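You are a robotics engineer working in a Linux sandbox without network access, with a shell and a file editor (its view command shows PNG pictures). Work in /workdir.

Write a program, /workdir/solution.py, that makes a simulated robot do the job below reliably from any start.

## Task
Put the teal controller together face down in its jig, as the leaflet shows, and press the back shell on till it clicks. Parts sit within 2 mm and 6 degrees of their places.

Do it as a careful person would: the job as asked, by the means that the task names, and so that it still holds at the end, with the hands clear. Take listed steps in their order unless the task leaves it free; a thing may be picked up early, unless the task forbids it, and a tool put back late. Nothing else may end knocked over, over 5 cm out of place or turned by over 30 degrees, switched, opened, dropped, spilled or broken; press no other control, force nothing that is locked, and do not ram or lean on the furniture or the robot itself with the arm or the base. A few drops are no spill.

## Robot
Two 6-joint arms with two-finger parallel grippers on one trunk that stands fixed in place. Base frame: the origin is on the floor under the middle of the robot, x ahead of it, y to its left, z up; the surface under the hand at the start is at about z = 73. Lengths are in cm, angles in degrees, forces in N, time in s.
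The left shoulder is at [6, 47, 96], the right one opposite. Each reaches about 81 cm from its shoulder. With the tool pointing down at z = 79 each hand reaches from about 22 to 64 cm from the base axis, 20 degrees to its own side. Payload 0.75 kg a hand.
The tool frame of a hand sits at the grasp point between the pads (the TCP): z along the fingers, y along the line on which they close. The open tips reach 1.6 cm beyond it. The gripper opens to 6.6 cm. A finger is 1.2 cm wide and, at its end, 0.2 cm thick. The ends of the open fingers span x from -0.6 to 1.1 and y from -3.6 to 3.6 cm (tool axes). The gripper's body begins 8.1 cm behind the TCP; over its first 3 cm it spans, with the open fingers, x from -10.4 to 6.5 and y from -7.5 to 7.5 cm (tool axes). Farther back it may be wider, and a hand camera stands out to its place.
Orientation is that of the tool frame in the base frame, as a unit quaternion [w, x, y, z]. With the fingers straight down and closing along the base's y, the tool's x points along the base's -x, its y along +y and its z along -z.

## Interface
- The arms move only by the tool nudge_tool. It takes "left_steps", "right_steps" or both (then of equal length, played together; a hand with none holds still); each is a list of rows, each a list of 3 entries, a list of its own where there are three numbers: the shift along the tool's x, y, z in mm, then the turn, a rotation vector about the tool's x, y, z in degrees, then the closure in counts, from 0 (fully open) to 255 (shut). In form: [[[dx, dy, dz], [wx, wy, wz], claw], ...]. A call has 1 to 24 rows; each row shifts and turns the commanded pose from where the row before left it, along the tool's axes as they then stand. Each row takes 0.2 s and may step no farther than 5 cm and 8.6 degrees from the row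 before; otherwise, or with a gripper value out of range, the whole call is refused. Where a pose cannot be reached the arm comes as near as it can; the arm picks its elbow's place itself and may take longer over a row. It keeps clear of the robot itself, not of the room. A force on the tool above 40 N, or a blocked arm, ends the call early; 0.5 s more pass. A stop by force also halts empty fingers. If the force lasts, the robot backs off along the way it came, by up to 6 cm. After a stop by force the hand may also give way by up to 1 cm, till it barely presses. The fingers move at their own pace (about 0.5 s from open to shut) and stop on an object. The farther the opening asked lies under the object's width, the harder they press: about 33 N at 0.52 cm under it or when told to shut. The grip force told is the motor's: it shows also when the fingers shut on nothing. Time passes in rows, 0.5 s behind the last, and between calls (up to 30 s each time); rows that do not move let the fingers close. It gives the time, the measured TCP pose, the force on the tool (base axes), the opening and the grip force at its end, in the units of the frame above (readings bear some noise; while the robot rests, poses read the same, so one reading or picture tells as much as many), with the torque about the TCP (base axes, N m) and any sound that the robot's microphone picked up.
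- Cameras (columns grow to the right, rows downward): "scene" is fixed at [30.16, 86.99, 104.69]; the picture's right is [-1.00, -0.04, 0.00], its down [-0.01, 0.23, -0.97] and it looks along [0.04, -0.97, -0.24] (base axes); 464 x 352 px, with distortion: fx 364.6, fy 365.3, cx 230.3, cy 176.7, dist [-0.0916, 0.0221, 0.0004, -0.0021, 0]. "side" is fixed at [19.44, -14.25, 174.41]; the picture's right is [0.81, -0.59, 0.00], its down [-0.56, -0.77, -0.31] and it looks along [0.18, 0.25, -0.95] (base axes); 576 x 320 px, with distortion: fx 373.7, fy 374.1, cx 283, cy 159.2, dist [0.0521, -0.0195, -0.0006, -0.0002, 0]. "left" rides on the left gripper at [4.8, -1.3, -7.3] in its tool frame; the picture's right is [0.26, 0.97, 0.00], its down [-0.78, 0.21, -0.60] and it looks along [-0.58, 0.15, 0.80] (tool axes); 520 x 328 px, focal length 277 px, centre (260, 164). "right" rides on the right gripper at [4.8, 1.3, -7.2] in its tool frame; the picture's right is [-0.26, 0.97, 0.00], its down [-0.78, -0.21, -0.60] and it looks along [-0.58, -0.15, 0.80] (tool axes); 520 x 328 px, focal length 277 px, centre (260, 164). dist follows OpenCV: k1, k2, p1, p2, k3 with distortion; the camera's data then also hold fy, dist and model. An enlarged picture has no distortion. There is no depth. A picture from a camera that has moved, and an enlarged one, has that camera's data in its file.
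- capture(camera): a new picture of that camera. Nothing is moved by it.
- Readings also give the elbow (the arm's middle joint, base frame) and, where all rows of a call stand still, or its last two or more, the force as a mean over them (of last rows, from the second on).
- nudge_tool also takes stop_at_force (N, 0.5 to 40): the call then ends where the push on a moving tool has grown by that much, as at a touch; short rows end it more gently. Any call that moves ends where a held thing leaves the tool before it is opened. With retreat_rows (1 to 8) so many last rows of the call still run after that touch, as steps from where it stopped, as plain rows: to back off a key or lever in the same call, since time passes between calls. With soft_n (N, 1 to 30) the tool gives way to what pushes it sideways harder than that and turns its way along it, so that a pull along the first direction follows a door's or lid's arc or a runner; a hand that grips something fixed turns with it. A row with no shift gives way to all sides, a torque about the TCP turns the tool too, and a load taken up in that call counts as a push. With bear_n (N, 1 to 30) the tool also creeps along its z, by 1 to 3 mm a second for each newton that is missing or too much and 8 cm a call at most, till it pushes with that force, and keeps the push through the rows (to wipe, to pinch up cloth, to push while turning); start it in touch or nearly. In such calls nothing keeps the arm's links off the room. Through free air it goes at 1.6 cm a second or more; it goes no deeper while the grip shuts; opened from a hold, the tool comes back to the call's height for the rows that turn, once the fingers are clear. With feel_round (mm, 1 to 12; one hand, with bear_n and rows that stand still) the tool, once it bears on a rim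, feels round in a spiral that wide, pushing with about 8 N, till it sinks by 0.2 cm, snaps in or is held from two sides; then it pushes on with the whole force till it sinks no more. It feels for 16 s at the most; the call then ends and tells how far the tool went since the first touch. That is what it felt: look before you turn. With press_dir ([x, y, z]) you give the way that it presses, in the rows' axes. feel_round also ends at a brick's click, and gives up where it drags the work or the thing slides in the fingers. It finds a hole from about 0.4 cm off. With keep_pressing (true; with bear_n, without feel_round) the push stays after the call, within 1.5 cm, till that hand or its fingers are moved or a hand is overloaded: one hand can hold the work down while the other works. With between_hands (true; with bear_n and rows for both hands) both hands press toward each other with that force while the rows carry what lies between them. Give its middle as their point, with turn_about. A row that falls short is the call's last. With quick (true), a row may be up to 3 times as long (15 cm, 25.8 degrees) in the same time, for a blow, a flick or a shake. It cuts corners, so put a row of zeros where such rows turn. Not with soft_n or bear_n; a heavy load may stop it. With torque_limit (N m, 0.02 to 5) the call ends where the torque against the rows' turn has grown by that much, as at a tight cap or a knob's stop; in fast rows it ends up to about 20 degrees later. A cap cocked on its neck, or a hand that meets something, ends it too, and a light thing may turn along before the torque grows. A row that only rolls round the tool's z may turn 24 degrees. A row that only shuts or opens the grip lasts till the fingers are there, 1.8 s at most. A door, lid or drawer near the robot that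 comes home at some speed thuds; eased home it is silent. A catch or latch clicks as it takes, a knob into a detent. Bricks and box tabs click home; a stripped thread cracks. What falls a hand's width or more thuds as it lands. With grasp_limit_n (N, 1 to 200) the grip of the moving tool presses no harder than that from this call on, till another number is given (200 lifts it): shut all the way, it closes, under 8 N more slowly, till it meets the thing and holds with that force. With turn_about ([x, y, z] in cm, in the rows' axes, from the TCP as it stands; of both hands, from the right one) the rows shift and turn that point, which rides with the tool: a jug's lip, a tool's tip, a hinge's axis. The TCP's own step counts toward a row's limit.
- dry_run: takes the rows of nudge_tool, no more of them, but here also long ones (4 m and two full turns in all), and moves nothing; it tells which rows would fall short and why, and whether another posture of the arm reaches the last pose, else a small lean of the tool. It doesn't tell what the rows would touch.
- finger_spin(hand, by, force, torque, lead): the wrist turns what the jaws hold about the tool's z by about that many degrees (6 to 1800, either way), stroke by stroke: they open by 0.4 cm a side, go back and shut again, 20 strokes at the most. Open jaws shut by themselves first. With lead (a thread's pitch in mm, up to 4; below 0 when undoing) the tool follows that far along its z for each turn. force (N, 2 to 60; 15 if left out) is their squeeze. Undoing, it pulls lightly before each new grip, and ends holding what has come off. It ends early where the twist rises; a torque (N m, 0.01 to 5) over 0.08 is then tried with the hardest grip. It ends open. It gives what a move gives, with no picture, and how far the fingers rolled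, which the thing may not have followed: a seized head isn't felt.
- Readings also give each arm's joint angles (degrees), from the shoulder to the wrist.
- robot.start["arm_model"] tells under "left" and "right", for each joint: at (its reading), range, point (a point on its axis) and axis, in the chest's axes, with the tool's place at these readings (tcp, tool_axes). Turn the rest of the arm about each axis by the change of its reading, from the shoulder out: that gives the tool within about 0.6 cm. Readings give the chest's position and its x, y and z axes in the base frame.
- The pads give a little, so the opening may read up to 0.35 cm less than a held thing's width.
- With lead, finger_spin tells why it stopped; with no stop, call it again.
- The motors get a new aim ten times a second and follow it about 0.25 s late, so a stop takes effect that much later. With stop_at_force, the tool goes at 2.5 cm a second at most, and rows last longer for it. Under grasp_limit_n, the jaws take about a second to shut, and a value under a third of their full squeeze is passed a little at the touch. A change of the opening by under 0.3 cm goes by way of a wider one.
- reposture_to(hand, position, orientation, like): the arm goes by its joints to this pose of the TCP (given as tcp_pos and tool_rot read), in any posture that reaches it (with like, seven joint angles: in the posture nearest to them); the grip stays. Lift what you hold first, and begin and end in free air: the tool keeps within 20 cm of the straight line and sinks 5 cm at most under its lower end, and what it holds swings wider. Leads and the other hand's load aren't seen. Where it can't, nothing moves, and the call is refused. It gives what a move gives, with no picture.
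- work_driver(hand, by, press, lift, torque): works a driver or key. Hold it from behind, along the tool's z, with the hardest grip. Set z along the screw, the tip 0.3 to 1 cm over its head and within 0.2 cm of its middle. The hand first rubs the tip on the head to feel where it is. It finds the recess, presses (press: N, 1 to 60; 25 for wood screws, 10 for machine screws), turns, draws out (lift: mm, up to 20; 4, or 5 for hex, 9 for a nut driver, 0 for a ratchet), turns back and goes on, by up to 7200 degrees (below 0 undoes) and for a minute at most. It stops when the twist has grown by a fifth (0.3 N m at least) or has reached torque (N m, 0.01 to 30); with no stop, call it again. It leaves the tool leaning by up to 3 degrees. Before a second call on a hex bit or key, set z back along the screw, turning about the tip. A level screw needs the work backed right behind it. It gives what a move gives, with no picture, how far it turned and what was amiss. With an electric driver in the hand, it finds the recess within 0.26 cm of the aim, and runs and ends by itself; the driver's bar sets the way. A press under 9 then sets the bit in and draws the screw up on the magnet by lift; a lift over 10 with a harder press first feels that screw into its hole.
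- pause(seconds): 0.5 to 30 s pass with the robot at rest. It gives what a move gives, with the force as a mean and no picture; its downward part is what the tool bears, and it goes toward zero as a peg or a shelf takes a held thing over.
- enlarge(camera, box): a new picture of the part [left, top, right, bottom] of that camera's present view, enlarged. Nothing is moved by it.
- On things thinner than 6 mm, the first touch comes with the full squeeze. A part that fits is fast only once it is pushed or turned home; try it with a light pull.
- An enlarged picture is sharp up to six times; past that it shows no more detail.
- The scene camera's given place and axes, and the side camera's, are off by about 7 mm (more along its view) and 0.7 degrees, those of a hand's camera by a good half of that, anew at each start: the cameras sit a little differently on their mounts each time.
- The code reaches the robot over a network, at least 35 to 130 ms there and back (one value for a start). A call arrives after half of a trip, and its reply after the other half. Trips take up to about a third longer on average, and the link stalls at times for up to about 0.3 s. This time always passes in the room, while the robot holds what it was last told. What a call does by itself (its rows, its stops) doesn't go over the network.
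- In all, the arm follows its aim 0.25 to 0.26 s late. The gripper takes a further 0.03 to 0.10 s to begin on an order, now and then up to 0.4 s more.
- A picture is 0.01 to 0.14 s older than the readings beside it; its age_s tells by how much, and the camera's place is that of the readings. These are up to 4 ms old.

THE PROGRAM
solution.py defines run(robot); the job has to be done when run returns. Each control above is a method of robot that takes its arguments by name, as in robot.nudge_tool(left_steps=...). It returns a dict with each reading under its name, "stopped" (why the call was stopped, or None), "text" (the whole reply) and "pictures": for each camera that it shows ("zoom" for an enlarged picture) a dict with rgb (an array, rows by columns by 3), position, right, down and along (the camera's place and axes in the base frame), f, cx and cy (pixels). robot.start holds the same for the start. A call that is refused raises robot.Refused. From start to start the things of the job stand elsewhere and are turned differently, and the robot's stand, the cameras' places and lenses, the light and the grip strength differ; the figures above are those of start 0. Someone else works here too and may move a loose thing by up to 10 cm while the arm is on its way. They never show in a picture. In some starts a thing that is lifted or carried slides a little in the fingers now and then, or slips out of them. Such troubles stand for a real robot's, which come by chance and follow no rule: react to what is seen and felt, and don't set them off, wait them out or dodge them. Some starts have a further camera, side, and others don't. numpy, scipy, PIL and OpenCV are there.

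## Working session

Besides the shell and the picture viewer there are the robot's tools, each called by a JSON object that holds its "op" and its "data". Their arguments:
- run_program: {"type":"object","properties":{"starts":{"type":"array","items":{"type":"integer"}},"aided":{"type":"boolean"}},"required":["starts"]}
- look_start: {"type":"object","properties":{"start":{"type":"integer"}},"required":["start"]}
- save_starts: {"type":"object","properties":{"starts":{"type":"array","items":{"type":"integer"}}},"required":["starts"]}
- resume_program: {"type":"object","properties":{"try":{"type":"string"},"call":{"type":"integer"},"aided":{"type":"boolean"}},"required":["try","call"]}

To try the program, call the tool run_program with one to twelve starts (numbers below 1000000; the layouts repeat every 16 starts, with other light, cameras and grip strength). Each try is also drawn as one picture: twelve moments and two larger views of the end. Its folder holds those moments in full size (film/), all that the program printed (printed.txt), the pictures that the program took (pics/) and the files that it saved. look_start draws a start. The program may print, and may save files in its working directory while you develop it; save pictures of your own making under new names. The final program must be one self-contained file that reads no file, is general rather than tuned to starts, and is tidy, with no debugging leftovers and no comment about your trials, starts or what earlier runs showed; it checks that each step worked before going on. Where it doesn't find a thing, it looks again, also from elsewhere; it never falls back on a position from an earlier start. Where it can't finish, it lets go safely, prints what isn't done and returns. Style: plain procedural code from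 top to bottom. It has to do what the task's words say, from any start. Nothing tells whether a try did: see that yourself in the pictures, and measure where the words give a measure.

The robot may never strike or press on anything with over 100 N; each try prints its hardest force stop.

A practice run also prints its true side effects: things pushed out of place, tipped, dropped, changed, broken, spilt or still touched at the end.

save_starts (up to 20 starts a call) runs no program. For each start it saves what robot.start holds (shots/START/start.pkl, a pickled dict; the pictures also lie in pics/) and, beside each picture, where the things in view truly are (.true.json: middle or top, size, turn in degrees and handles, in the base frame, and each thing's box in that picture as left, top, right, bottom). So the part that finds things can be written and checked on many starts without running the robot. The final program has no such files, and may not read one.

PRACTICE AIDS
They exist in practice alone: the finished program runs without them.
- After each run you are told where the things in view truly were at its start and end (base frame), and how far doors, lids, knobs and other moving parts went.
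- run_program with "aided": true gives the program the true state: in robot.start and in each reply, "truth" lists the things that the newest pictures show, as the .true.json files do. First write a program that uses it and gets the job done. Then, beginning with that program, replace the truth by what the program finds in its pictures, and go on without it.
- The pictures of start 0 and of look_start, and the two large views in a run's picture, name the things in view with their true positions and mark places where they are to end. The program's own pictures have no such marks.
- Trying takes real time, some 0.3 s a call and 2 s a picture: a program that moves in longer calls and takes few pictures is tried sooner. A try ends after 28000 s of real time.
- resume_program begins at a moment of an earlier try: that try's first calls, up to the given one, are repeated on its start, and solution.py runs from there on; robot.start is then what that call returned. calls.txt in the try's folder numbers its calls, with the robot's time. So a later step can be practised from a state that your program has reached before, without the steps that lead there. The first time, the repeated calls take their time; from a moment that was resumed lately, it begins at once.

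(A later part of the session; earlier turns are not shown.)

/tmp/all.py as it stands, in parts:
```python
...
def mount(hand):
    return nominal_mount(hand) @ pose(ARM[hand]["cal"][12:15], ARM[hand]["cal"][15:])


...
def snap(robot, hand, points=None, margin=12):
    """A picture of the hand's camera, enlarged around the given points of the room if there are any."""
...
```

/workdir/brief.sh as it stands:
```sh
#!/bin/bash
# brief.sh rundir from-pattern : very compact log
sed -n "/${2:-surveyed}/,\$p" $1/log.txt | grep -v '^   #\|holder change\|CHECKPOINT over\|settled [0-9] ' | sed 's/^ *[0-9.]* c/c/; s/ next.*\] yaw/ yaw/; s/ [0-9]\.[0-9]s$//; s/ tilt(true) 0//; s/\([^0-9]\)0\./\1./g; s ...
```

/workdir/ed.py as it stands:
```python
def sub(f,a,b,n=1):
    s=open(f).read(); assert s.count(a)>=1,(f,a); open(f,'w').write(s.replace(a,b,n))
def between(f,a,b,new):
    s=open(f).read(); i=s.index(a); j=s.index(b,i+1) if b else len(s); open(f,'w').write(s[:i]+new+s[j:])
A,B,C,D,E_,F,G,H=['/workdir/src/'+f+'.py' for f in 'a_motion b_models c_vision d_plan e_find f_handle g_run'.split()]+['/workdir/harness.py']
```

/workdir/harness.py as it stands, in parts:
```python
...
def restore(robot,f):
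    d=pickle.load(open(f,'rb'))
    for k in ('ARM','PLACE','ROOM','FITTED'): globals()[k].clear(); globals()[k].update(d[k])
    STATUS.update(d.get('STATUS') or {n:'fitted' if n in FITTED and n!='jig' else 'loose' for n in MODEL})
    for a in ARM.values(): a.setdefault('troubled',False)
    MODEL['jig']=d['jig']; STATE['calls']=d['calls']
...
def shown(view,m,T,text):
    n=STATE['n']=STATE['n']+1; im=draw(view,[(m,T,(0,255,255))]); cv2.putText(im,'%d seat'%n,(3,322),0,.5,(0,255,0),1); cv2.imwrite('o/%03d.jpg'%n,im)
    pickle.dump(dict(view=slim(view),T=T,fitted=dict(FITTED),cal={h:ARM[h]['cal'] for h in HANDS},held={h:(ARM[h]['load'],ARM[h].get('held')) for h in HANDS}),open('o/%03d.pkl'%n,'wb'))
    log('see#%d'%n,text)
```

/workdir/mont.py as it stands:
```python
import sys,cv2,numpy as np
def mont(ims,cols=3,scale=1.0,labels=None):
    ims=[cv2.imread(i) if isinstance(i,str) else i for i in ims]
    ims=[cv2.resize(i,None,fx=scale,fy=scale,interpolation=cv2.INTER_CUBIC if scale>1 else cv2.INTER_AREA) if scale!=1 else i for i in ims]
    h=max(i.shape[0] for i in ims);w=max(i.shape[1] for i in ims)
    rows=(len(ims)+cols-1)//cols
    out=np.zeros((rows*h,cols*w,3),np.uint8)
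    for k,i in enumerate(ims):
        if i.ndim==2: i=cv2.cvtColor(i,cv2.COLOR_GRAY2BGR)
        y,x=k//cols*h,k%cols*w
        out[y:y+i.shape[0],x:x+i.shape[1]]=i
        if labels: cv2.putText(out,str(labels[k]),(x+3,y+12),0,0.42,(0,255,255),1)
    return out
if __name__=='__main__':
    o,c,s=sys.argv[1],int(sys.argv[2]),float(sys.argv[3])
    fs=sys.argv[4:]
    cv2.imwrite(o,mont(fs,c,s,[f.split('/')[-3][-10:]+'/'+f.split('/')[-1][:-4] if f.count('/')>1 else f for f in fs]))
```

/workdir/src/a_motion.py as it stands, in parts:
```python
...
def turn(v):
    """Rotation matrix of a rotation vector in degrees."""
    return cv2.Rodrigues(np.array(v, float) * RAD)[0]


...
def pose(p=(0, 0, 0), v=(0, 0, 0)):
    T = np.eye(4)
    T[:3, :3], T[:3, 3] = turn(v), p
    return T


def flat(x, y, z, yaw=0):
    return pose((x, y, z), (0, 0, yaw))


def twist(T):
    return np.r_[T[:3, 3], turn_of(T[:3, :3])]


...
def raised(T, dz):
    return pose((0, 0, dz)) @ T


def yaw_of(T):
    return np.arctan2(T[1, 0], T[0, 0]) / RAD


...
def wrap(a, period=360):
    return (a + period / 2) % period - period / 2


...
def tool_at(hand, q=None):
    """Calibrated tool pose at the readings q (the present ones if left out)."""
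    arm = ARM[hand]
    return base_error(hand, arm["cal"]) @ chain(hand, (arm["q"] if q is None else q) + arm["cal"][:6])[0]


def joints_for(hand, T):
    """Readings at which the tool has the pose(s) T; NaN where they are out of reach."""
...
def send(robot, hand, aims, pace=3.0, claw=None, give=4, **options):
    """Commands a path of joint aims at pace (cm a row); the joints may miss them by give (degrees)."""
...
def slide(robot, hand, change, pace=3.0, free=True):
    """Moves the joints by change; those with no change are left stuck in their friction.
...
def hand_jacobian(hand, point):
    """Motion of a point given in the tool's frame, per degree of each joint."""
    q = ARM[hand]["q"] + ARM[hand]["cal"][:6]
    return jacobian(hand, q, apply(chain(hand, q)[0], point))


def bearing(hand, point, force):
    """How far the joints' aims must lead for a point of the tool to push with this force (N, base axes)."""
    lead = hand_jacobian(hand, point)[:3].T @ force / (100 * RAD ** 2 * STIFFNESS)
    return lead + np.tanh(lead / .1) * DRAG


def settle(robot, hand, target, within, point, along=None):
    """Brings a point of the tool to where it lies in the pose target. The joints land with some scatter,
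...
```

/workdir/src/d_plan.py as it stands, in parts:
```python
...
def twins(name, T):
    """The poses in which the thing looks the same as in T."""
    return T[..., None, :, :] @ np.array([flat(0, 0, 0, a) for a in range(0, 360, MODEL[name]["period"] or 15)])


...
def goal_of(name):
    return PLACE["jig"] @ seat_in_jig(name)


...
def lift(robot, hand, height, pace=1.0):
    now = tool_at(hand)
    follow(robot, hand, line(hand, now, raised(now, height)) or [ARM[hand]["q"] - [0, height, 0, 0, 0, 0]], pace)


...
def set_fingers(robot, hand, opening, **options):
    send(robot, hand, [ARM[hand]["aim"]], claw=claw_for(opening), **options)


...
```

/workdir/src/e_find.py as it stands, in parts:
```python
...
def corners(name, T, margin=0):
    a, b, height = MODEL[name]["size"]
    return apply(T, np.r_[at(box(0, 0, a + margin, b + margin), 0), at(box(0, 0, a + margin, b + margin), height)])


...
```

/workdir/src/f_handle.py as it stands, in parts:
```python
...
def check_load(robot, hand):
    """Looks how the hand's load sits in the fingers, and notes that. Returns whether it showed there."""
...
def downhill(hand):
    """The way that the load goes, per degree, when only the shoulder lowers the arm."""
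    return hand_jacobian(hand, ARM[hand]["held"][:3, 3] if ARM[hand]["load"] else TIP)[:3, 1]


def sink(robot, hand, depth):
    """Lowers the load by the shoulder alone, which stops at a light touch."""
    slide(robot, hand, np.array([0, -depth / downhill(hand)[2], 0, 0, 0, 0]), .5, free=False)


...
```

```bash
cd /workdir && for s in 60 59; do echo == $s; ./brief.sh runs/032_start$s "done motor" 110 | grep -v 'settled\|PRESS [06]\|PRESS 14' ; done
```

```text
== 60
c458 CHECKPOINT done motor
c458 PLAN back .6 right lean 25 5.8
c461 #116 back r r1.5 q .94 s .85 p 1.00 sh .65 yaw -.2 z .03
c464 #117 back r r.6 q .93 s .84 p 1.00 sh .63 yaw -.1 z .05
c468 shut 5.7 18.4 grip error [.05 . -.08 -.15 -.14 -.19]
c470 #118 back r r.3 q .93 s .84 p 1.00 sh .45 yaw 18.1 tilt 1.7 
c470 held change [-.02 -.04 .02 -.39 .3 .5] o 5.7
c473 #119 back r r.3 q .95 s .86 p 1.00 sh .46 yaw -102.1 tilt 1.4 
c473 held change [.05 .01 .05 .16 1.67 -.54] o 5.7
c474 #120 jig r r2.0 q .85 s .78 p .92 sh .42 yaw -103.1 tilt 2.2 
c474 jig change [. .22 .19 1.26 .72 -1.79]
c480 above [-.23 .35 .64 -3.08 -.19 .15] [-1. 1.]
c481 sunk [-.14 .29 .01 -3.26 -.45 .37] [-4.1 -3.4 4.]
c482 stroke [.01 .28 -.12 -2.45 .07 -.29] [9.6 8.1 9.5]
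c483 stroke [.03 .29 -.07 -.15 -.11 -.19] [7.6 5.6 11.8]
c484 stroke [.19 .23 .03 .72 .64 -.24] [14.3 15.5 6.8]
c485 stroke [.16 .26 -.07 -.04 -.25 -.2] [-4.5 -5.4 11.9]
c490 #121 under [-.04 .06 -.15 -1.63 -1.5 .24] s .69 sh .84
c491 #122 back r r.4 q .91 s .82 p 1.00 sh 1.00 yaw -.0 tilt(true) 5 z .32
c491 SEATED back [.06 .27 -. -2.77 -.43 .82] .10 [75.7, 77.9] 5
c491 CHECKPOINT done back
c500 DEVIATE left aim [46.22 61.9 47.75 1.3 71.12 3.12] q [46.23 58.12 46.31 1.53 70.09 3.19] []
c500 PRESS 20 [.16 -.06 .12] [-2.1 .5 27.8]
c509 PRESS 20 [-.1 .04 .19] [-2.4 1.4 23.3]
c518 PRESS 20 [-.01 -.14 .07] [6. -4.6 33.]
c520 PLAN back .4 left lean 15 5.8
c523 #123 back l r1.5 q .90 s .81 p 1.00 sh .70 yaw -.3 tilt(true) 6 z .41
c527 #124 back l r.6 q .95 s .86 p 1.00 sh .74 yaw -.2 tilt(true) 6 z .35
c532 shut 5.72 18.7 grip error [.07 . -.47 .59 -.22 .02]
c534 #125 back l r.3 q .94 s .85 p 1.00 sh .59 yaw 78.9 tilt 4.7 
c534 held change [-.12 .05 .51 .25 .31 -.08] o 5.72
c540 above [-.29 -.34 .71 2.86 .3 .03] [-1. -1.]
c541 sunk [-.16 -.24 .25 3.24 -.2 -.07] [-6.6 6.3 3.4]
c542 stroke [.05 .15 -.08 2.85 -.11 1.01] [10.3 -8.7 10.1]
c543 stroke [.08 .21 -. .18 -.02 1.04] [7. -4.9 11.7]
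c544 stroke [.11 .3 .02 -.35 .11 .36] [10.6 -9.7 9.8]
c545 stroke [.12 .29 -.02 .5 -.42 .] [-7. 6.6 12.4]
c550 #126 under [-.01 -.69 -.1 -2. -.55 -.29] s .68 sh .73
c551 #127 back l r.4 q .88 s .79 p 1.00 sh .96 yaw .0 tilt(true) 4 z .24
c551 SEATED back [.01 -.35 . 2.32 -.43 -.45] .10 [75.7, 77.9] 4
c554 #128 under [.11 .05 -.03 -3.93 -.22 -1.66] s .73 sh .68
c555 #129 back l r.4 q .91 s .82 p 1.00 sh .95 yaw .7 tilt(true) 4 z .23
c555 SEATED back [. -.04 -.01 -2.73 -.29 1.88] .13 [75.7, 77.9] 4
c562 PRESS 20 [-.18 -.02 .2] [8.2 -9.7 29.3]
c571 PRESS 20 [-.11 .11 .22] [-4.6 4.6 25.9]
c580 PRESS 20 [-.15 .06 .18] [-1.4 .3 23.9]
c582 PLAN back 2.1 left lean 20 5.8
c584 #130 back l r1.5 q .94 s .85 p 1.00 sh .67 yaw .0 tilt(true) 4 z .30
c586 #131 back l r.6 q .94 s .85 p 1.00 sh .63 yaw -.0 tilt(true) 4 z .25
c591 shut 5.7 18.1 grip error [-.05 . -. -.47 .36 .52]
c593 #132 back l r.3 q .93 s .84 p 1.00 sh .48 yaw 78.3 tilt 3.5 
c593 held change [.02 . -.01 .62 .12 .39] o 5.7
c603 above [-.25 -.35 .66 2.93 -.11 .03] [-1. -1.]
c604 sunk [-.24 -.3 .37 3.08 -.2 .03] [-4.5 3.1 1.7]
c605 stroke [-.02 . -.06 2.3 -.06 .69] [12.8 -8.4 7.]
c606 stroke [.04 .05 .04 -.02 .15 .75] [9. -5.5 9.1]
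c607 stroke [.06 .07 .06 -.35 .25 .71] [10.9 -11.4 6.6]
c608 stroke [.04 .07 .03 .22 -.06 .41] [-3.9 2.9 8.8]
c613 #133 under [.04 -.36 -.1 .4 -.14 .38] s .77 sh .80
c614 #134 back l r.4 q .85 s .76 p 1.00 sh .83 yaw .2 tilt(true) 4 z .15
c614 SEATED back [-. -.5 -. 3.73 -.54 -.15] .01 [75.7, 77.9] 4
c617 #135 under [.02 -.01 -.06 1.14 .47 .28] s .75 sh .71
c618 #136 back l r.4 q .87 s .82 p 1.00 sh .98 yaw .1 tilt(true) 4 z .28
c618 SEATED back [-.06 -.42 . 4.17 .23 -.55] .18 [75.7, 77.9] 4
c618 PLAN back .3 left lean 20 5.8
c620 #137 back l r1.5 q .94 s .85 p 1.00 sh .79 yaw -.3 tilt(true) 4 z .16
c624 #138 back l r.6 q .95 s .86 p 1.00 sh .74 yaw -.2 tilt(true) 4 z .23
c629 shut 5.7 18.9 grip error [-.1 . .18 .92 -.41 -.62]
c631 #139 back l r.3 q .94 s .85 p 1.00 sh .57 yaw 78.1 tilt 3.2 
c631 held change [-. .03 .01 -1.51 .14 .3] o 5.7
c638 above [-.24 -.38 .63 2.76 .04 .07] [-1. -1.]
c639 sunk [-.18 -.22 .28 3.14 -.09 .13] [-6.4 4.8 4.7]
c640 stroke [-.14 -.08 .26 2.47 .37 .86] [10. -8.5 9.9]
c641 SOUND heard: snap
c641 stroke [.02 .08 .17 .03 .08 .58] [8. -6.2 11.9]
c642 SOUND heard: pop
c646 #140 under [.07 -.05 .07 1.02 .01 .35] s .80 sh .71
c647 #141 back l r.4 q .87 s .78 p 1.00 sh 1.00 yaw 1.0 z .04
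c647 SEATED back [-.02 .09 . -.07 .41 .26] .16 [75.9, 77.6] 0
c651 SOUND heard: snap
c654 PRESS 20 [.07 -.05 .11] [4.2 -5. 29.3]
c658 END
== 59
c566 CHECKPOINT done motor
c566 PLAN back .1 right lean 20 5.8
c569 #129 back r r1.5 q .95 s .86 p 1.00 sh .72 yaw -.0 z -.05
c572 #130 back r r.6 q .95 s .86 p 1.00 sh .72 yaw -.2 z -.01
c581 shut 5.7 17.4 grip error [-.02 . -.01 -.31 .93 .01]
c583 #131 back r r.3 q .94 s .85 p 1.00 sh .55 yaw 3.0 tilt .9 
c583 held change [.02 -.03 -.02 -.17 .13 -.04] o 5.7
c586 #132 back r r.3 q .95 s .86 p 1.00 sh .55 yaw -107.5 tilt 1.3 
c586 held change [.06 -.01 .02 -.01 .68 -.26] o 5.7
c587 #133 jig r r2.0 q .78 s .77 p .89 sh .37 yaw -105.7 tilt 1.4 
c587 jig change [.28 .26 .24 .68 -1.18 .82]
c593 above [-.26 .41 .68 -2.83 .18 .04] [-1. 1.]
c594 sunk [-.24 .37 .3 -3.03 .11 -.14] [-.2 -.6 2.8]
c595 stroke [.03 .15 -.13 -2.62 .26 -.54] [14.4 9.2 7.6]
c596 stroke [.07 .13 -.06 -.1 .14 -.58] [11.2 7.7 7.9]
c597 stroke [.52 .13 -.05 .35 .41 -.53] [16.6 11.2 6.8]
c598 stroke [.54 .17 -.13 -.53 -.44 -.44] [-8.1 -6.4 11.6]
c603 #134 under [-.28 -.26 -.28 -1.53 .74 -.68] s .71 sh .83
c604 #135 back r r.4 q .93 s .84 p 1.00 sh 1.00 yaw -.8 tilt(true) 6 z .60
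c604 SEATED back [.46 .34 -. -3.9 .55 -.44] .27 [75.4, 78.1] 6
c607 #136 under [.08 .02 .06 .96 -.27 .32] s .84 sh .79
c608 #137 back r r.4 q .83 s .78 p 1.00 sh .97 yaw 1.8 tilt(true) 6 z .80
c608 SEATED back [.7 .18 -. 4.44 4.72 1.61] .41 [75.4, 78.1] 6
c608 PLAN back .6 right lean 25 5.8
c610 #138 back r r1.5 q .87 s .78 p 1.00 sh .77 yaw -2.0 tilt(true) 6 z .75
c614 #139 back r r.6 q .96 s .87 p .98 sh .73 yaw -1.0 tilt(true) 6 z .50
c619 shut 5.7 17.3 grip error [-.04 . -. -.83 -.58 .52]
c621 #140 back r r.3 q .95 s .86 p 1.00 sh .52 yaw -107.1 tilt 7.0 
c621 held change [.01 -.03 . .02 .15 -.22] o 5.7
c628 above [-.22 .39 .67 -2.95 -.18 -.29] [-1. 1.]
c629 sunk [-.35 .41 .52 -3.07 .08 -.32] [-6.1 -5.2 6.9]
c630 stroke [-.29 .27 .48 -2.62 .97 -.68] [10. 6.3 12.4]
c631 stroke [-.14 .13 .31 -.39 .37 -.92] [7.8 3.7 13.1]
c632 stroke [.09 .03 .33 .06 1.01 -1.18] [13.6 9.6 9.2]
c633 stroke [.07 .03 .28 -.54 .26 -.69] [-8.1 -5.2 16.2]
c638 #141 under [-.26 -.14 .28 .8 -.42 .96] s .74 sh .83
c639 #142 back r r.4 q .91 s .82 p 1.00 sh 1.00 yaw -.4 tilt(true) 5 z .32
c639 SEATED back [-.05 .16 . -3.91 -.17 -.87] .28 [75.7, 77.9] 5
c639 CHECKPOINT done back
c646 DEVIATE right aim [37.94 59.09 55.9 5.41 57.94 152.15] q [38.07 55.27 53.4 6.31 56.01 152.22] []
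c646 PRESS 20 [-.21 -.12 .36] [15.1 12. 26.]
c655 DEVIATE right aim [37.18 58.45 56.12 1.23 65.25 153.98] q [37.21 54.62 53.76 1.69 64.66 154.13] []
c655 PRESS 20 [-.16 -.09 .18] [10.7 7.2 29.]
c666 DEVIATE right aim [39.4 64.55 47.23 7.1 57.31 152.9] q [39.49 60.24 44.52 8.09 55.49 152.9] []
c666 PRESS 20 [-.29 -.35 .42] [4.1 4.2 26.9]
c668 PLAN back .7 right lean 15 5.8
c670 #143 back r r1.5 q .95 s .86 p 1.00 sh .63 yaw -.5 tilt(true) 3 z .16
c674 #144 back r r.6 q .95 s .86 p 1.00 sh .60 yaw -.7 tilt(true) 3 z .20
c678 shut 5.7 18.1 grip error [.01 . .01 -.58 -.53 .19]
c680 #145 back r r.3 q .94 s .86 p 1.00 sh .44 yaw -106.2 tilt 4.0 
c680 held change [-. -.05 .02 -.2 -.36 .28] o 5.7
c686 above [-.35 .36 .65 -3.07 -.11 .07] [-1. 1.]
c687 sunk [-.24 .28 .21 -3.38 -.27 -.04] [-4.3 -3.5 1.6]
c688 stroke [-.01 .09 -.06 -2.66 .16 -.12] [13.9 9. 8.5]
c689 stroke [.01 .07 .02 .25 -.12 -.43] [10.6 7.3 8.6]
c690 stroke [.19 -.02 .08 .65 .38 -.64] [16.9 12.7 5.6]
c691 stroke [.23 -.08 -. -.21 -.34 -.5] [-3.6 -4.3 9.5]
c696 #146 under [-. -.48 -.19 -.43 .47 .07] s .78 sh .87
c697 #147 back r r.4 q .87 s .82 p 1.00 sh 1.00 yaw -.7 tilt(true) 5 z .30
c697 SEATED back [-.05 .37 -. -2.53 -.82 -.08] .29 [75.7, 77.9] 5
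c700 #148 under [.1 .04 .09 1.14 -.38 .32] s .83 sh .80
c701 #149 back r r.4 q .90 s .81 p 1.00 sh .97 yaw -.9 tilt(true) 5 z .18
c701 SEATED back [.06 .56 -. -4.48 -.22 -.55] .08 [75.7, 77.9] 5
c701 PLAN back .6 right lean 20 5.8
c703 #150 back r r1.5 q .95 s .86 p 1.00 sh .62 yaw -1.0 tilt(true) 5 z .19
c706 #151 back r r.6 q .96 s .87 p 1.00 sh .61 yaw -1.0 tilt(true) 5 z .20
c710 shut 5.74 17.2 grip error [-.02 . -.06 -.07 -1.08 .31]
c712 #152 back r r.3 q .95 s .86 p 1.00 sh .44 yaw -107.3 tilt 5.9 
c712 held change [. -.02 .03 .42 .02 -.41] o 5.74
c718 above [-.34 .31 .72 -2.82 .33 -.04] [-1. 1.]
c719 sunk [-.22 .22 .22 -3.03 -.06 .03] [-2.9 -2.3 3.3]
c720 stroke [.04 .12 .03 -2.77 .2 -.62] [4. 1.3 11.1]
c721 stroke [.1 -.06 -.09 -.15 -.46 -.39] [7.5 4.2 12.5]
c722 stroke [.25 -.13 -.02 .59 .24 .05] [15.3 11.3 6.2]
c723 stroke [.23 -.14 -.09 -.04 -.45 .27] [-6.1 -2.5 11.7]
c728 #153 under [-.1 -.13 -.07 -.03 .52 -.25] s .82 sh .83
c729 #154 back r r.4 q .89 s .80 p 1.00 sh 1.00 yaw -.4 z .02
c729 SEATED back [-.02 -.13 -. .66 -.33 .31] .20 [75.9, 77.6] 0
c733 SOUND heard: snap
c736 DEVIATE right aim [38.98 62.17 49.51 2.4 64.98 155.16] q [39.01 58.58 46.38 3.11 63.99 155.23] []
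c736 PRESS 20 [-.07 -.09 .19] [9. 8.1 27.]
c740 END
```

```bash
cd /workdir && for s in 48 49 52 69 55 56 57 59 60 61; do echo "== $s $(grep -h 'CHECKPOINT over back' runs/032_start$s/log.txt | head -1)"; ./brief.sh runs/032_start$s "done motor" 110 | grep 'above\|sunk\|SEATED\|SOUND' | cut -c1-90 | head -4; done
```

```text
== 48  712.1 c476 CHECKPOINT over back
c482 above [-.31 .35 .57 -3.16 .22 .06] [-1. 1.]
c483 sunk [-.3 .39 .53 -2.88 .12 .26] [1.1 1.4 2.3]
c484 SOUND heard: snap
c490 SEATED back [.04 -.03 -. -.36 .04 1.] .00 [75.8, 77.5] 0
== 49  666.0 c464 CHECKPOINT over back
c471 above [.3 .4 .69 -2.75 .04 -.11] [1. 1.]
c472 sunk [.28 .35 .4 -2.77 .05 -.21] [-3.7 1.4 2.2]
c473 SOUND heard: snap
c479 SEATED back [.05 .03 . .27 -.3 -.39] .02 [75.8, 77.5] 0
== 52  656.9 c436 CHECKPOINT over back
c444 above [-.32 .47 .79 -3.02 .05 .03] [-1. 1.]
c445 sunk [-.16 .38 .27 -3.14 -.33 .15] [-4.2 -3.5 1.1]
c449 SOUND heard: snap
c455 SEATED back [.04 -.04 -. -.95 .25 -.11] .03 [75.8, 77.5] 0
== 69  804.7 c539 CHECKPOINT over back
c545 above [-.21 .42 .59 -2.88 .16 -.18] [-1. 1.]
c546 sunk [-.12 .38 .03 -3.02 -.14 -.27] [-7. -6.5 4.2]
c556 SEATED back [.12 .47 -. -4.99 -.31 -1.98] .04 [75.7, 77.9] 5
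c559 SEATED back [.02 .32 -. -2.5 -.44 -1.53] .21 [75.7, 77.9] 5
== 55  672.8 c454 CHECKPOINT over back
c472 above [-.41 .24 .57 -3.01 -. .14] [-1. 1.]
c473 sunk [-.23 .18 .21 -3.65 -.21 -.18] [-7.8 -4.8 6.4]
c483 SEATED back [-.35 .08 . -.71 3.03 1.52] -.03 [75.6, 77.9] 2
c486 SEATED back [-.2 .41 . -.26 -1.5 .] .13 [75.6, 77.9] 2
== 56  927.4 c618 CHECKPOINT over back
c623 above [-.24 .35 .56 -2.88 .1 -.23] [-1. 1.]
c624 sunk [-.16 .26 .2 -3.17 -.03 -.03] [-6.5 -3.7 3.]
c625 SOUND heard: snap
c626 SOUND heard: pop
== 57  882.8 c616 CHECKPOINT over back
c623 above [-.33 .38 .62 -2.73 .29 .1] [-1. 1.]
c624 sunk [-.13 .18 .14 -3.17 -.21 .25] [-6.9 -6.1 .6]
c625 SOUND heard: snap
c631 SEATED back [.03 -.1 . 1.59 .94 -2.09] .01 [75.8, 77.5] 0
== 59  876.3 c588 CHECKPOINT over back
c593 above [-.26 .41 .68 -2.83 .18 .04] [-1. 1.]
c594 sunk [-.24 .37 .3 -3.03 .11 -.14] [-.2 -.6 2.8]
c604 SEATED back [.46 .34 -. -3.9 .55 -.44] .27 [75.4, 78.1] 6
c608 SEATED back [.7 .18 -. 4.44 4.72 1.61] .41 [75.4, 78.1] 6
== 60  689.5 c475 CHECKPOINT over back
c480 above [-.23 .35 .64 -3.08 -.19 .15] [-1. 1.]
c481 sunk [-.14 .29 .01 -3.26 -.45 .37] [-4.1 -3.4 4.]
c491 SEATED back [.06 .27 -. -2.77 -.43 .82] .10 [75.7, 77.9] 5
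c540 above [-.29 -.34 .71 2.86 .3 .03] [-1. -1.]
== 61  903.5 c591 CHECKPOINT over back
c597 above [-.24 .49 .65 -2.58 .24 -.12] [-1. 1.]
c598 sunk [-.14 .38 .32 -2.64 .05 -.25] [1.7 .8 1.8]
c602 SOUND heard: snap
c608 SEATED back [.04 -.06 -. -2.3 .77 .7] .08 [75.8, 77.5] 0
```

```bash
cd /workdir && cat > exp.py <<'E'
def tell(robot,hand,label):
    arm=ARM[hand]
    view=snap(robot,hand,corners('jig',PLACE['jig'],1))
    b,j=STATE['truth']['back'],STATE['truth']['jig']
    R=turn([0,0,yaw_of(GOAL)])[:2,:2]
    log('TRUTH',label,R.T@(np.array(b['centre'][:2])-j['centre'][:2]),b['centre'][2],'yaw',wrap(b['yaw']-j['yaw'],180),'tilt',b['tilt'],b['foot_top_z'],'jig',j['centre'],'| read',twist(inv(GOAL)@tool_at(hand)@arm['held']),arm['force'])
    shown(view,MODEL['back'],inv(mount(hand))@arm['held'],label)
def hook_on(robot, hand, spin):
    global GOAL
    arm, goal, way = ARM[hand], goal_of("back") @ spin, downhill(hand)
    GOAL=goal
    point, far = arm["held"][:3, 3], np.sign(goal[:3, :2].T @ (goal[:3, 3] - SHOULDER[hand]))
    def tool(x, y, roll, z=0):
        return goal @ pose((far[0] * x, far[1] * y, z), (-far[1] * roll, 0, 0)) @ inv(arm["held"])
    settle(robot, hand, pose(way * .35 / way[2]) @ tool(.2, .3, 3, .3), (.07, .1, .12, .7), point, way)
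    tell(robot,hand,'above')
    sink(robot, hand, .6)
    tell(robot,hand,'sunk')
    down = arm["sag"] + bearing(hand, point, [0, 0, -5])
    for stroke in ([(.2, 0, 3), (.2, -.3, 3), (.2, -.6, 3)], [(.2, -.6, 2), (.2, -.6, 1), (.2, -.5, 0)],
                   [(0, -.4, 0), (-.3, -.4, 0), (-.6, -.4, 0)], [(-.3, -.2, 0), (0, 0, 0)]):
        if not CLICKS:
            send(robot, hand, np.repeat([joints_for(hand, tool(*step)) + down for step in stroke], 2, 0))
            tell(robot,hand,'stroke')
    send(robot, hand, [arm["q"] + arm["sag"]])
    tell(robot,hand,'eased')
    log(STATE['truth']['back'])
def experiment(robot):
    restore(robot,'/workdir/runs/032_start60/cp475.pkl')
    hand='right' if ARM['right']['load'] else 'left'
    arm=ARM[hand]
    spin=min(twins('back',np.eye(4)),key=lambda s:norm(twist(inv(goal_of('back')@s)@tool_at(hand)@arm['held'])))
    settle(robot, hand, raised(goal_of('back') @ spin, 1.0) @ inv(arm["held"]), (.2, .2, .25, 2), arm["held"][:3, 3])
    hook_on(robot,hand,spin)
E
ls runs | tail -3
```

```text
032_start60
032_start61
032_start69
```

{"op": "resume_program", "data": {"try": "032_start60", "call": 475, "aided": true}}

```text
start 60: the program ran to its end; ended at 705 s after 19 calls; force stops 0; side effects: pad back is still touched; picture: runs/033_start60/film.png
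truly, at the start (base frame, cm): controller jig middle [46.3, 4.2, 74.5], turned -102.0 degrees; front shell middle [44.8, 25.2, 74.5], turned 101.0 degrees; orange pad button middle [27.8, -11.8, 74.2], turned -142.0 degrees; white pad button middle [37.2, 13.3, 74.2], turned -153.0 degrees; purple pad button middle [52.2, 17.9, 74.2], turned 13.0 degrees; yellow pad button middle [30.2, 17.2, 74.2], turned -177.0 degrees; direction key middle [55.8, 0.2, 74.2], turned -23.0 degrees; rubber key sheet middle [35.5, -4.0, 74.7], turned -94.0 degrees; main board middle [52.5, -25.5, 74.8], turned -97.0 degrees; pouch battery middle [51.3, -35.5, 74.0], turned -118.0 degrees; vibration motor middle [35.2, -15.3, 74.1], turned -108.0 degrees; back shell middle [33.7, -30.0, 74.5], turned -162.0 degrees; project mat middle [43.0, -6.0, 73.7], turned -90.0 degrees; controller leaflet middle [72.3, 3.9, 86.3], turned -87.0 degrees
truly, at the end (base frame, cm): controller jig middle [46.3, 4.2, 74.5], turned -102.0 degrees; front shell middle [46.3, 4.2, 75.6], turned -102.0 degrees; orange pad button middle [47.3, 9.3, 74.9], turned 176.0 degrees; white pad button middle [48.3, 7.9, 74.9], turned 102.0 degrees; purple pad button middle [46.8, 6.9, 74.9], turned 34.0 degrees; yellow pad button middle [45.9, 8.4, 74.9], turned 77.0 degrees; direction key middle [45.4, 0.3, 74.9], turned -101.0 degrees; rubber key sheet middle [46.2, 4.2, 75.7], turned -101.0 degrees; main board middle [46.3, 4.2, 76.2], turned -101.0 degrees; pouch battery middle [47.0, 8.1, 76.6], turned -101.0 degrees; vibration motor middle [45.4, 0.0, 76.7], turned -101.0 degrees; back shell middle [46.3, 3.9, 76.8], turned 77.0 degrees; project mat middle [43.0, -6.0, 73.7], turned -90.0 degrees;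 controller leaflet middle [72.3, 3.9, 86.3], turned -87.0 degrees
```

```bash
cd /workdir && grep -v '^   #' runs/033_start60/log.txt | cut -c1-260 | grep -v 'see#'; python3 mont.py /tmp/m.png 2 1 runs/033_start60/o/00[1-4].jpg
```

```text
 691.3 c477 settled 2 [ 0.17 -0.43 -0.03 -0.12  0.13  0.21]
 695.0 c481 settled 4 [ 0.34  0.21 -0.09 -0.39 -0.14  0.21]
 695.0 c482 TRUTH above [-0.23  0.56] 77.6 yaw -1.0 tilt 2 [76.5, 78.6] jig [46.3, 4.2, 74.5] | read [-0.32  0.34  0.64 -3.18  0.22 -0.24] [ 4.3  3.5 -0.6]
 696.3 c484 TRUTH sunk [-0.19  0.37] 77.0 yaw -1.0 tilt 2 [76.0, 78.0] jig [46.3, 4.2, 74.5] | read [-0.17  0.2   0.06 -3.54 -0.1  -0.08] [-0.1  0.3  2. ]
 698.2 c486 TRUTH stroke [0.03 0.31] 76.8 yaw -2.0 tilt 2 [75.8, 77.8] jig [46.3, 4.2, 74.5] | read [ 0.05  0.15 -0.12 -3.22 -0.15 -0.93] [ 9.2  7.  11.6]
 700.1 c488 TRUTH stroke [0.05 0.22] 76.9 yaw -2.0 tilt 1 [76.0, 77.9] jig [46.3, 4.2, 74.5] | read [ 0.08  0.09 -0.03 -0.73 -0.23 -1.28] [ 6.6  4.  13.6]
 702.1 c490 TRUTH stroke [0.51 0.02] 76.8 yaw -1.0 tilt 2 [75.7, 77.9] jig [46.3, 4.2, 74.5] | read [ 0.5  -0.11 -0.16 -0.2  -0.23 -0.43] [ 8.3  7.  11.4]
 703.6 c492 TRUTH stroke [0.39 0.09] 76.8 yaw -1.0 tilt 1 [75.7, 77.8] jig [46.3, 4.2, 74.5] | read [ 0.35 -0.06 -0.23 -0.69 -0.87 -0.1 ] [-7.  -7.3 14.1]
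 704.5 c494 TRUTH eased [0.29 0.07] 76.8 yaw -1.0 tilt 2 [75.8, 77.9] jig [46.3, 4.2, 74.5] | read [ 0.28 -0.08 -0.16 -0.65 -0.88 -0.16] [-3.9 -4.   1.6]
 704.5 c494 {'name': 'back shell', 'centre': [46.3, 3.9, 76.8], 'size': [14.0, 5.8, 1.7], 'yaw': 77.0, 'tilt': 2, 'foot_top_z': [75.8, 77.9]}
 704.5 c494 END
```

View /tmp/m.png

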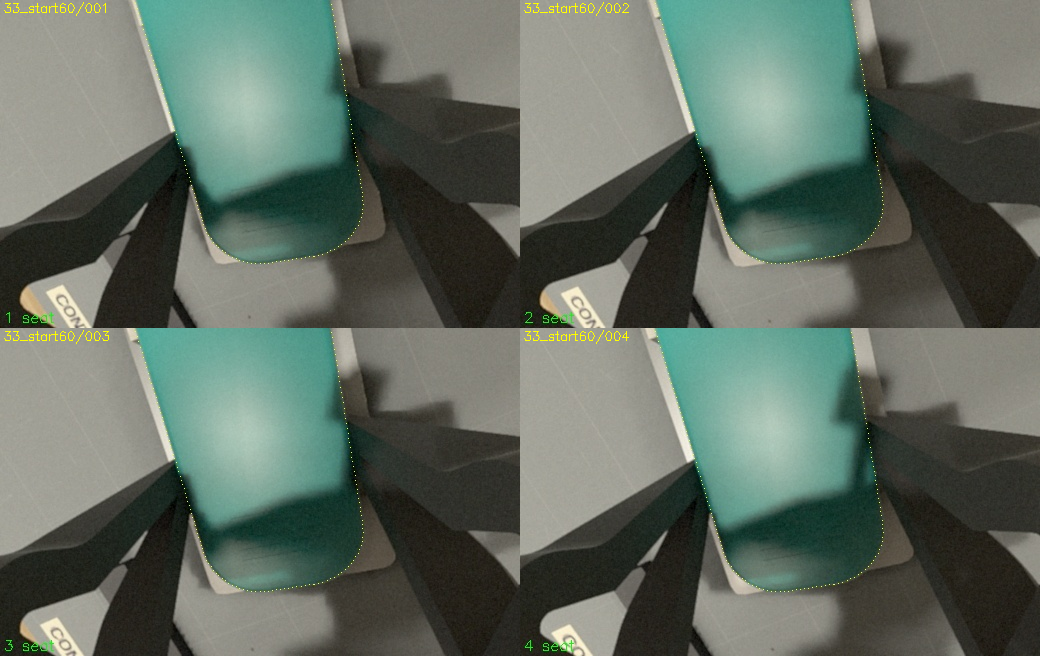

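```bash
cd /workdir && cat > exp.py <<'E'
def true_off(robot,hand):
    robot.capture(camera=hand)
    b,j=STATE['truth']['back'],STATE['truth']['jig']
    R=turn([0,0,yaw_of(GOAL)])[:2,:2]
    return R.T@(np.array(b['centre'][:2])-j['centre'][:2]),b,j
def tell(robot,hand,label):
    o,b,j=true_off(robot,hand)
    log('T',label,o,b['centre'][2],'yaw',wrap(b['yaw']-j['yaw'],180),'tilt',b['tilt'],b['foot_top_z'],'jig',j['centre'][:2],'o %.2f'%ARM[hand]['opening'],ARM[hand]['force'])
def trial(robot,hand,spin,ex,ey):
    global GOAL
    arm, goal, way = ARM[hand], goal_of("back") @ spin, downhill(hand)
    GOAL=goal
    point, far = arm["held"][:3, 3], np.sign(goal[:3, 0] @ (goal[:3, 3] - SHOULDER[hand]))
    def above(): return pose(way * .35 / way[2]) @ goal @ pose((far*ex,ey,.3)) @ inv(arm["held"])
    settle(robot, hand, above(), (.07, .1, .12, .7), point, way)
    o,b,j=true_off(robot,hand)
    read=twist(inv(goal)@tool_at(hand)@arm['held'])
    err=np.r_[o,b['centre'][2]-76.7]-read[:3]
    log('ERR',err,'trial',far*ex,ey)
    goal=goal@pose(-err)
    settle(robot, hand, above(), (.07, .1, .12, .7), point, way)
    sink(robot, hand, .5)
    tell(robot,hand,'sunk')
    arm['load']=None
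    holding=tool_at(hand)
    set_fingers(robot,hand,FULL_OPEN)
    tell(robot,hand,'open')
    settle(robot,hand,raised(holding,-1),(.2,.1,.12,1.5),PINCH)
    set_fingers(robot,hand,0,grasp_limit_n=12)
    tell(robot,hand,'pinch')
    set_fingers(robot,hand,FULL_OPEN)
    tell(robot,hand,'open')
    settle(robot,hand,raised(holding,0),(.2,.1,.12,1.5),PINCH)
    set_fingers(robot,hand,0,grasp_limit_n=20)
    tell(robot,hand,'regrip')
    slide(robot,hand,np.linalg.solve(hand_jacobian(hand,point),np.r_[-far*goal[:3,0]*1.0+[0,0,-.2],0,0,0]),.3,free=False)
    tell(robot,hand,'dragged')
    send(robot, hand, [arm["q"] + arm["sag"]])
    set_fingers(robot,hand,FULL_OPEN)
    tell(robot,hand,'RESULT')
    if CLICKS: return False
    set_fingers(robot,hand,0,grasp_limit_n=20)
    arm['load']='back'
    lift(robot,hand,1.2)
    arm['gripped']=arm['held']
    check_load(robot,hand)
    return True
def experiment(robot):
    restore(robot,'/workdir/runs/032_start60/cp475.pkl')
    hand='right' if ARM['right']['load'] else 'left'
    arm=ARM[hand]
    spin=min(twins('back',np.eye(4)),key=lambda s:norm(twist(inv(goal_of('back')@s)@tool_at(hand)@arm['held'])))
    settle(robot, hand, raised(goal_of('back') @ spin, 1.0) @ inv(arm["held"]), (.2, .2, .25, 2), arm["held"][:3, 3])
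    for ex,ey in ((.5,.15),(.5,-.15),(.5,.3),(.5,-.3),(.3,0),(.7,.2)):
        if not trial(robot,hand,spin,ex,ey): break
E
```

```text
(no output)
```

{"op": "resume_program", "data": {"try": "032_start60", "call": 475, "aided": true}}

```text
start 60: the program ran to its end; ended at 753 s after 66 calls; force stops 0; side effects: none; picture: runs/034_start60/film.png
truly, at the start (base frame, cm): controller jig middle [46.3, 4.2, 74.5], turned -102.0 degrees; front shell middle [44.8, 25.2, 74.5], turned 101.0 degrees; orange pad button middle [27.8, -11.8, 74.2], turned -142.0 degrees; white pad button middle [37.2, 13.3, 74.2], turned -153.0 degrees; purple pad button middle [52.2, 17.9, 74.2], turned 13.0 degrees; yellow pad button middle [30.2, 17.2, 74.2], turned -177.0 degrees; direction key middle [55.8, 0.2, 74.2], turned -23.0 degrees; rubber key sheet middle [35.5, -4.0, 74.7], turned -94.0 degrees; main board middle [52.5, -25.5, 74.8], turned -97.0 degrees; pouch battery middle [51.3, -35.5, 74.0], turned -118.0 degrees; vibration motor middle [35.2, -15.3, 74.1], turned -108.0 degrees; back shell middle [33.7, -30.0, 74.5], turned -162.0 degrees; project mat middle [43.0, -6.0, 73.7], turned -90.0 degrees; controller leaflet middle [72.3, 3.9, 86.3], turned -87.0 degrees
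truly, at the end (base frame, cm): controller jig middle [46.3, 4.2, 74.5], turned -102.0 degrees; front shell middle [46.3, 4.3, 75.6], turned -102.0 degrees; main board middle [46.3, 4.3, 76.3], turned -102.0 degrees; pouch battery middle [47.1, 8.2, 76.6], turned -102.0 degrees; vibration motor middle [45.4, 0.2, 76.7], turned -102.0 degrees; back shell middle [46.5, 4.7, 76.7], turned 78.0 degrees; project mat middle [43.0, -6.0, 73.7], turned -90.0 degrees; controller leaflet middle [72.3, 3.9, 86.3], turned -87.0 degrees
CRASH
```

```bash
cd /workdir && grep -v '^   #' $(ls -d runs/* | tail -1)/log.txt | grep -v 'see#\|settled' | sed 's/^ *[0-9.]* c[0-9]* //; s/\([^0-9]\)0\./\1./g' | tr -s ' ' | cut -c1-160
```

```text
ERR [. .09 .22] trial -.5 .15
T sunk [-.6 .37] 77.0 yaw -1.0 tilt 2 [76.0, 78.0] jig [46.3, 4.2] o 5.70 [-1.3 -1.5 5.6]
T open [-.5 .4] 76.8 yaw -1.0 tilt 7 [75.4, 78.2] jig [46.3, 4.2] o 6.60 [2.5 1. 1. ]
T pinch [-.6 .37] 76.7 yaw 1.0 tilt 7 [75.3, 78.2] jig [46.3, 4.2] o 6.12 [-1.7 -2.3 1.6]
T open [-.6 .37] 76.7 yaw 2.0 tilt 8 [75.2, 78.2] jig [46.3, 4.2] o 6.60 [-2. -3. .5]
T regrip [-.6 .37] 76.7 yaw 1.0 tilt 8 [75.2, 78.3] jig [46.3, 4.2] o 5.85 [ .6 -.9 -.6]
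T dragged [-.17 .27] 76.9 yaw 1.0 tilt 8 [75.5, 78.3] jig [46.3, 4.2] o 5.85 [11.5 13.9 -4.5]
T RESULT [-.17 .27] 76.7 yaw 1.0 tilt 7 [75.4, 78.1] jig [46.3, 4.2] o 6.60 [ 1.9 2. -1. ]
held change [ .11 -.27 -.47 -6.68 1.1 3.06] opening 5.8
ERR [-. .21 -.1 ] trial -.5 -.15
T sunk [-.49 -.11] 77.1 yaw -2.0 tilt 3 [75.9, 78.3] jig [46.3, 4.2] o 5.80 [-3.1 -3.3 1.6]
T open [-.44 -.31] 76.8 yaw -1.0 tilt 3 [75.8, 77.8] jig [46.3, 4.2] o 6.60 [-2.9 -3.7 2.1]
T pinch [-.44 -.31] 76.8 yaw -1.0 tilt 3 [75.8, 77.8] jig [46.3, 4.2] o 5.88 [ 3.9 4.6 -.1]
T open [-.44 -.31] 76.8 yaw -2.0 tilt 3 [75.8, 77.8] jig [46.3, 4.2] o 6.58 [-4.1 -5.5 .7]
T regrip [-.63 .06] 76.7 yaw .0 tilt 0 [75.8, 77.5] jig [46.3, 4.2] o .00 [-.6 -.9 -.2]
T dragged [-.63 .06] 76.7 yaw .0 tilt 0 [75.8, 77.5] jig [46.3, 4.2] o .00 [ 7.2 9.4 -3.1]
T RESULT [-.56 -.23] 76.9 yaw .0 tilt 5 [75.7, 78.0] jig [46.3, 4.2] o 6.55 [-2. -3.3 2.3]
SLIPPED back .0 [45.26 1.32 81.02]
CRASH Traceback (most recent call last):
 File "/workdir/harness.py", line 82, in run
 try: (experiment if 'experiment' in globals() else _run)(robot)
 ~~~~~~~~~~~~~~~~~~~~~~~~~~~~~~~~~~~~~~~~~~~~~~~~~~~^^^^^^^
 File "/workdir/exp.py", line 55, in experiment
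 if not trial(robot,hand,spin,ex,ey): break
 ~~~~~^^^^^^^^^^^^^^^^^^^^^^^
 File "/workdir/exp.py", line 44, in trial
 lift(robot,hand,1.2)
 ~~~~^^^^^^^^^^^^^^^^
 File "/workdir/src/d_plan.py", line 286, in lift
 follow(robot, hand, line(hand, now, raised(now, height)) or [ARM[hand]["q"] - [0, height, 0, 0, 0, 0]], pace)
 ~~~~~~^^^^^^^^^^^^^^^^^^^^^^^^^^^^^^^^^^^^^^^^^^^^^^^^^^^^^^^^^^^^^^^^^^^^^^^^^^^^^^^^^^^^^^^^^^^^^^^^^^^^^^^
 File "/workdir/harness.py", line 68, in follow
 return _follow(robot,hand,path,*a,**k)
 File "/workdir/src/d_plan.py", line 272, in follow
 send(robot, hand, aims, pace, claw)
 ~~~~^^^^^^^^^^^^^^^^^^^^^^^^^^^^^^^
 File "/workdir/src/a_motion.py", line 201, in send
 raise Mishap
<run_path>.Mishap

END
```

```bash
cd /workdir && cat > exp.py <<'E'
def true_off(robot,hand):
    robot.capture(camera=hand)
    b,j=STATE['truth']['back'],STATE['truth']['jig']
    R=turn([0,0,yaw_of(GOAL)])[:2,:2]
    return R.T@(np.array(b['centre'][:2])-j['centre'][:2]),b,j
def tell(robot,hand,label):
    o,b,j=true_off(robot,hand)
    log('T',label,o,'yaw',wrap(b['yaw']-j['yaw'],180),'tilt',b['tilt'],b['foot_top_z'],'jig',j['centre'][:2],'rd',twist(inv(GOAL)@tool_at(hand)@ARM[hand]['held']),ARM[hand]['force'].round())
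def trial(robot,hand,spin,ex,ey,eyaw,F=3,G=2):
    global GOAL
    arm, goal, way = ARM[hand], goal_of("back") @ spin, downhill(hand)
    GOAL=goal
    goal=goal@flat(ex,ey,0,eyaw)
    point, far = arm["held"][:3, 3], np.sign(goal[:3, :2].T @ (goal[:3, 3] - SHOULDER[hand]))
    def tool(beyond,z,tilt,yaw=0):
        return goal @ pose((*far*beyond, z), (-far[1] * 2.5*tilt, far[0]*1.3*tilt, yaw)) @ inv(arm["held"])
    log('TRIAL',ex,ey,eyaw,far)
    settle(robot, hand, pose(way * .35 / way[2]) @ tool(.3,.3,1), (.1, .1, .12, .7), point, way)
    sink(robot, hand, .6)
    tell(robot,hand,'sunk')
    def lead(a,b): return arm['sag']+bearing(hand,point,goal[:3,:3]@[-far[0]*a,-far[1]*b,-G])
    send(robot,hand,np.repeat([joints_for(hand,tool(0,0,1,yaw))+lead(F*.5,F) for yaw in (0,1.2,-1.2,0)],2,0))
    tell(robot,hand,'drawn')
    send(robot,hand,np.repeat([joints_for(hand,tool(0,0,t,yaw))+lead(F,F) for t,yaw in zip(np.linspace(1,0,7),(1.2,-1.2,1.2,-1.2,.8,-.8,0))],2,0))
    tell(robot,hand,'level')
    send(robot, hand, [arm["q"] + arm["sag"]])
    tell(robot,hand,'eased')
    if CLICKS: return False
    lift(robot,hand,1.2)
    return True
def experiment(robot):
    restore(robot,'/workdir/runs/032_start60/cp475.pkl')
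    hand='right' if ARM['right']['load'] else 'left'
    arm=ARM[hand]
    spin=min(twins('back',np.eye(4)),key=lambda s:norm(twist(inv(goal_of('back')@s)@tool_at(hand)@arm['held'])))
    settle(robot, hand, raised(goal_of('back') @ spin, 1.0) @ inv(arm["held"]), (.2, .2, .25, 2), arm["held"][:3, 3])
    for e in ((0,0,0),(.15,-.3,1),(-.2,.1,-.5),(0,-.15,2),(.2,0,0)):
        if not trial(robot,hand,spin,*e): break
E
cat > last.sh <<'E'
#!/bin/bash
cd /workdir; grep -v '^   #' $(ls -d runs/* | tail -1)/log.txt | grep -v 'see#\|settled' | sed 's/^ *[0-9.]* c[0-9]* //; s/\([^0-9]\)0\./\1./g; s/\[ */[/g' | tr -s ' ' | cut -c1-${1:-160}
E
chmod +x last.sh
```

```text
(no output)
```

{"op": "resume_program", "data": {"try": "032_start60", "call": 475, "aided": true}}

```text
start 60: the program ran to its end; ended at 705 s after 16 calls; force stops 0; side effects: pad front is still touched; pad back is still touched; picture: runs/035_start60/film.png
truly, at the start (base frame, cm): controller jig middle [46.3, 4.2, 74.5], turned -102.0 degrees; front shell middle [44.8, 25.2, 74.5], turned 101.0 degrees; orange pad button middle [27.8, -11.8, 74.2], turned -142.0 degrees; white pad button middle [37.2, 13.3, 74.2], turned -153.0 degrees; purple pad button middle [52.2, 17.9, 74.2], turned 13.0 degrees; yellow pad button middle [30.2, 17.2, 74.2], turned -177.0 degrees; direction key middle [55.8, 0.2, 74.2], turned -23.0 degrees; rubber key sheet middle [35.5, -4.0, 74.7], turned -94.0 degrees; main board middle [52.5, -25.5, 74.8], turned -97.0 degrees; pouch battery middle [51.3, -35.5, 74.0], turned -118.0 degrees; vibration motor middle [35.2, -15.3, 74.1], turned -108.0 degrees; back shell middle [33.7, -30.0, 74.5], turned -162.0 degrees; project mat middle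 [43.0, -6.0, 73.7], turned -90.0 degrees; controller leaflet middle [72.3, 3.9, 86.3], turned -87.0 degrees
truly, at the end (base frame, cm): controller jig middle [46.2, 4.1, 74.5], turned -102.0 degrees; front shell middle [46.1, 4.1, 75.7], turned -102.0 degrees; main board middle [46.1, 4.0, 76.3], turned -101.0 degrees; pouch battery middle [46.9, 7.9, 76.6], turned -101.0 degrees; vibration motor middle [45.3, -0.2, 76.7], turned -101.0 degrees; back shell middle [46.1, 4.1, 76.7], turned 78.0 degrees; project mat middle [43.0, -6.0, 73.7], turned -90.0 degrees; controller leaflet middle [72.3, 3.9, 86.3], turned -87.0 degrees
```

```bash
cd /workdir && ./last.sh
```

```text
TRIAL 0 0 0 [-1. 1.]
T sunk [-.21 .46] yaw -1.0 tilt 1 [75.9, 78.0] jig [46.3, 4.2] rd [-.23 .26 .05 -2.58 -1.49 .04] [-4. -4. 4.]
SOUND heard: snap
T drawn [.1 .02] yaw .0 tilt 2 [75.7, 77.7] jig [46.2, 4.2] rd [.15 -.27 -.24 -3.13 -1.83 .6 ] [3. 1. 5.]
T level [.02 -.1 ] yaw .0 tilt 1 [75.8, 77.6] jig [46.2, 4.1] rd [.21 -.34 -.25 -.88 -1.14 .73] [9. 9. 7.]
T eased [.02 -.1 ] yaw .0 tilt 1 [75.8, 77.7] jig [46.2, 4.1] rd [.19 -.34 -.25 -.78 -1.07 .72] [. . 2.]
END
```

```bash
cd /workdir && python3 - <<'E'
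from ed import *
f='/workdir/exp.py'
between(f,"    send(robot,hand,np.repeat([joints_for(hand,tool(0,0,1,yaw))","def experiment",'''    for stroke in ([(1,0,.5),(1,1.2,.5)],[(1,-1.2,.5),(1,0,1)],[(.8,1.2,1),(.6,-1.2,1)],[(.4,1.2,1),(.2,-1.2,1)],[(0,.8,1),(0,-.8,1),(0,0,1)]):
        if not CLICKS:
            send(robot,hand,np.repeat([joints_for(hand,tool(0,0,t,yaw))+lead(F*a,F) for t,yaw,a in stroke],2,0))
            last=stroke
    tell(robot,hand,'end %s'%(last[-1],))
    for roll in (-4,4,-8):
        if CLICKS: send(robot,hand,[joints_for(hand,tool(0,0,roll/2))+lead(0,0)],give=9)
    if CLICKS: return False
    lift(robot,hand,1.5)
    arm['gripped']=arm['held']
    check_load(robot,hand)
    return True
''')
sub(f,"((0,0,0),(.15,-.3,1),(-.2,.1,-.5),(0,-.15,2),(.2,0,0))","((.15,-.4,1),(-.25,.1,-.5),(0,-.15,2),(.3,0,0),(0,-.2,-1))")
E
```

```text
(no output)
```

{"op": "resume_program", "data": {"try": "032_start60", "call": 475, "aided": true}}

```text
start 60: the program ran to its end; ended at 702 s after 14 calls; force stops 0; side effects: pad front is still touched; pad back is still touched; picture: runs/036_start60/film.png
truly, at the start (base frame, cm): controller jig middle [46.3, 4.2, 74.5], turned -102.0 degrees; front shell middle [44.8, 25.2, 74.5], turned 101.0 degrees; orange pad button middle [27.8, -11.8, 74.2], turned -142.0 degrees; white pad button middle [37.2, 13.3, 74.2], turned -153.0 degrees; purple pad button middle [52.2, 17.9, 74.2], turned 13.0 degrees; yellow pad button middle [30.2, 17.2, 74.2], turned -177.0 degrees; direction key middle [55.8, 0.2, 74.2], turned -23.0 degrees; rubber key sheet middle [35.5, -4.0, 74.7], turned -94.0 degrees; main board middle [52.5, -25.5, 74.8], turned -97.0 degrees; pouch battery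 middle [51.3, -35.5, 74.0], turned -118.0 degrees; vibration motor middle [35.2, -15.3, 74.1], turned -108.0 degrees; back shell middle [33.7, -30.0, 74.5], turned -162.0 degrees; project mat middle [43.0, -6.0, 73.7], turned -90.0 degrees; controller leaflet middle [72.3, 3.9, 86.3], turned -87.0 degrees
truly, at the end (base frame, cm): controller jig middle [46.1, 4.0, 74.5], turned -101.0 degrees; front shell middle [46.0, 4.1, 75.9], turned -102.0 degrees; main board middle [45.8, 4.0, 76.5], turned -102.0 degrees; pouch battery middle [46.6, 8.0, 77.0], turned -102.0 degrees; vibration motor middle [44.9, -0.1, 76.8], turned -102.0 degrees; back shell middle [45.8, 4.1, 77.0], turned 78.0 degrees; project mat middle [43.0, -6.0, 73.7], turned -90.0 degrees; controller leaflet middle [72.3, 3.9, 86.3], turned -87.0 degrees
```

```bash
cd /workdir && ./last.sh
```

```text
TRIAL .15 -.4 1 [-1. 1.]
T sunk [-.1 -.02] yaw .0 tilt 2 [75.8, 78.1] jig [46.3, 4.2] rd [-.05 -.22 .05 -2.97 -2.14 .92] [-6. -6. 2.]
SOUND heard: snap
T end (1, 1.2, .5) [.02 -.1 ] yaw .0 tilt 1 [75.7, 77.7] jig [46.1, 4.0] rd [.3 -.42 -.19 -3.22 -1.44 1.7 ] [5. 5. 3.]
END
```

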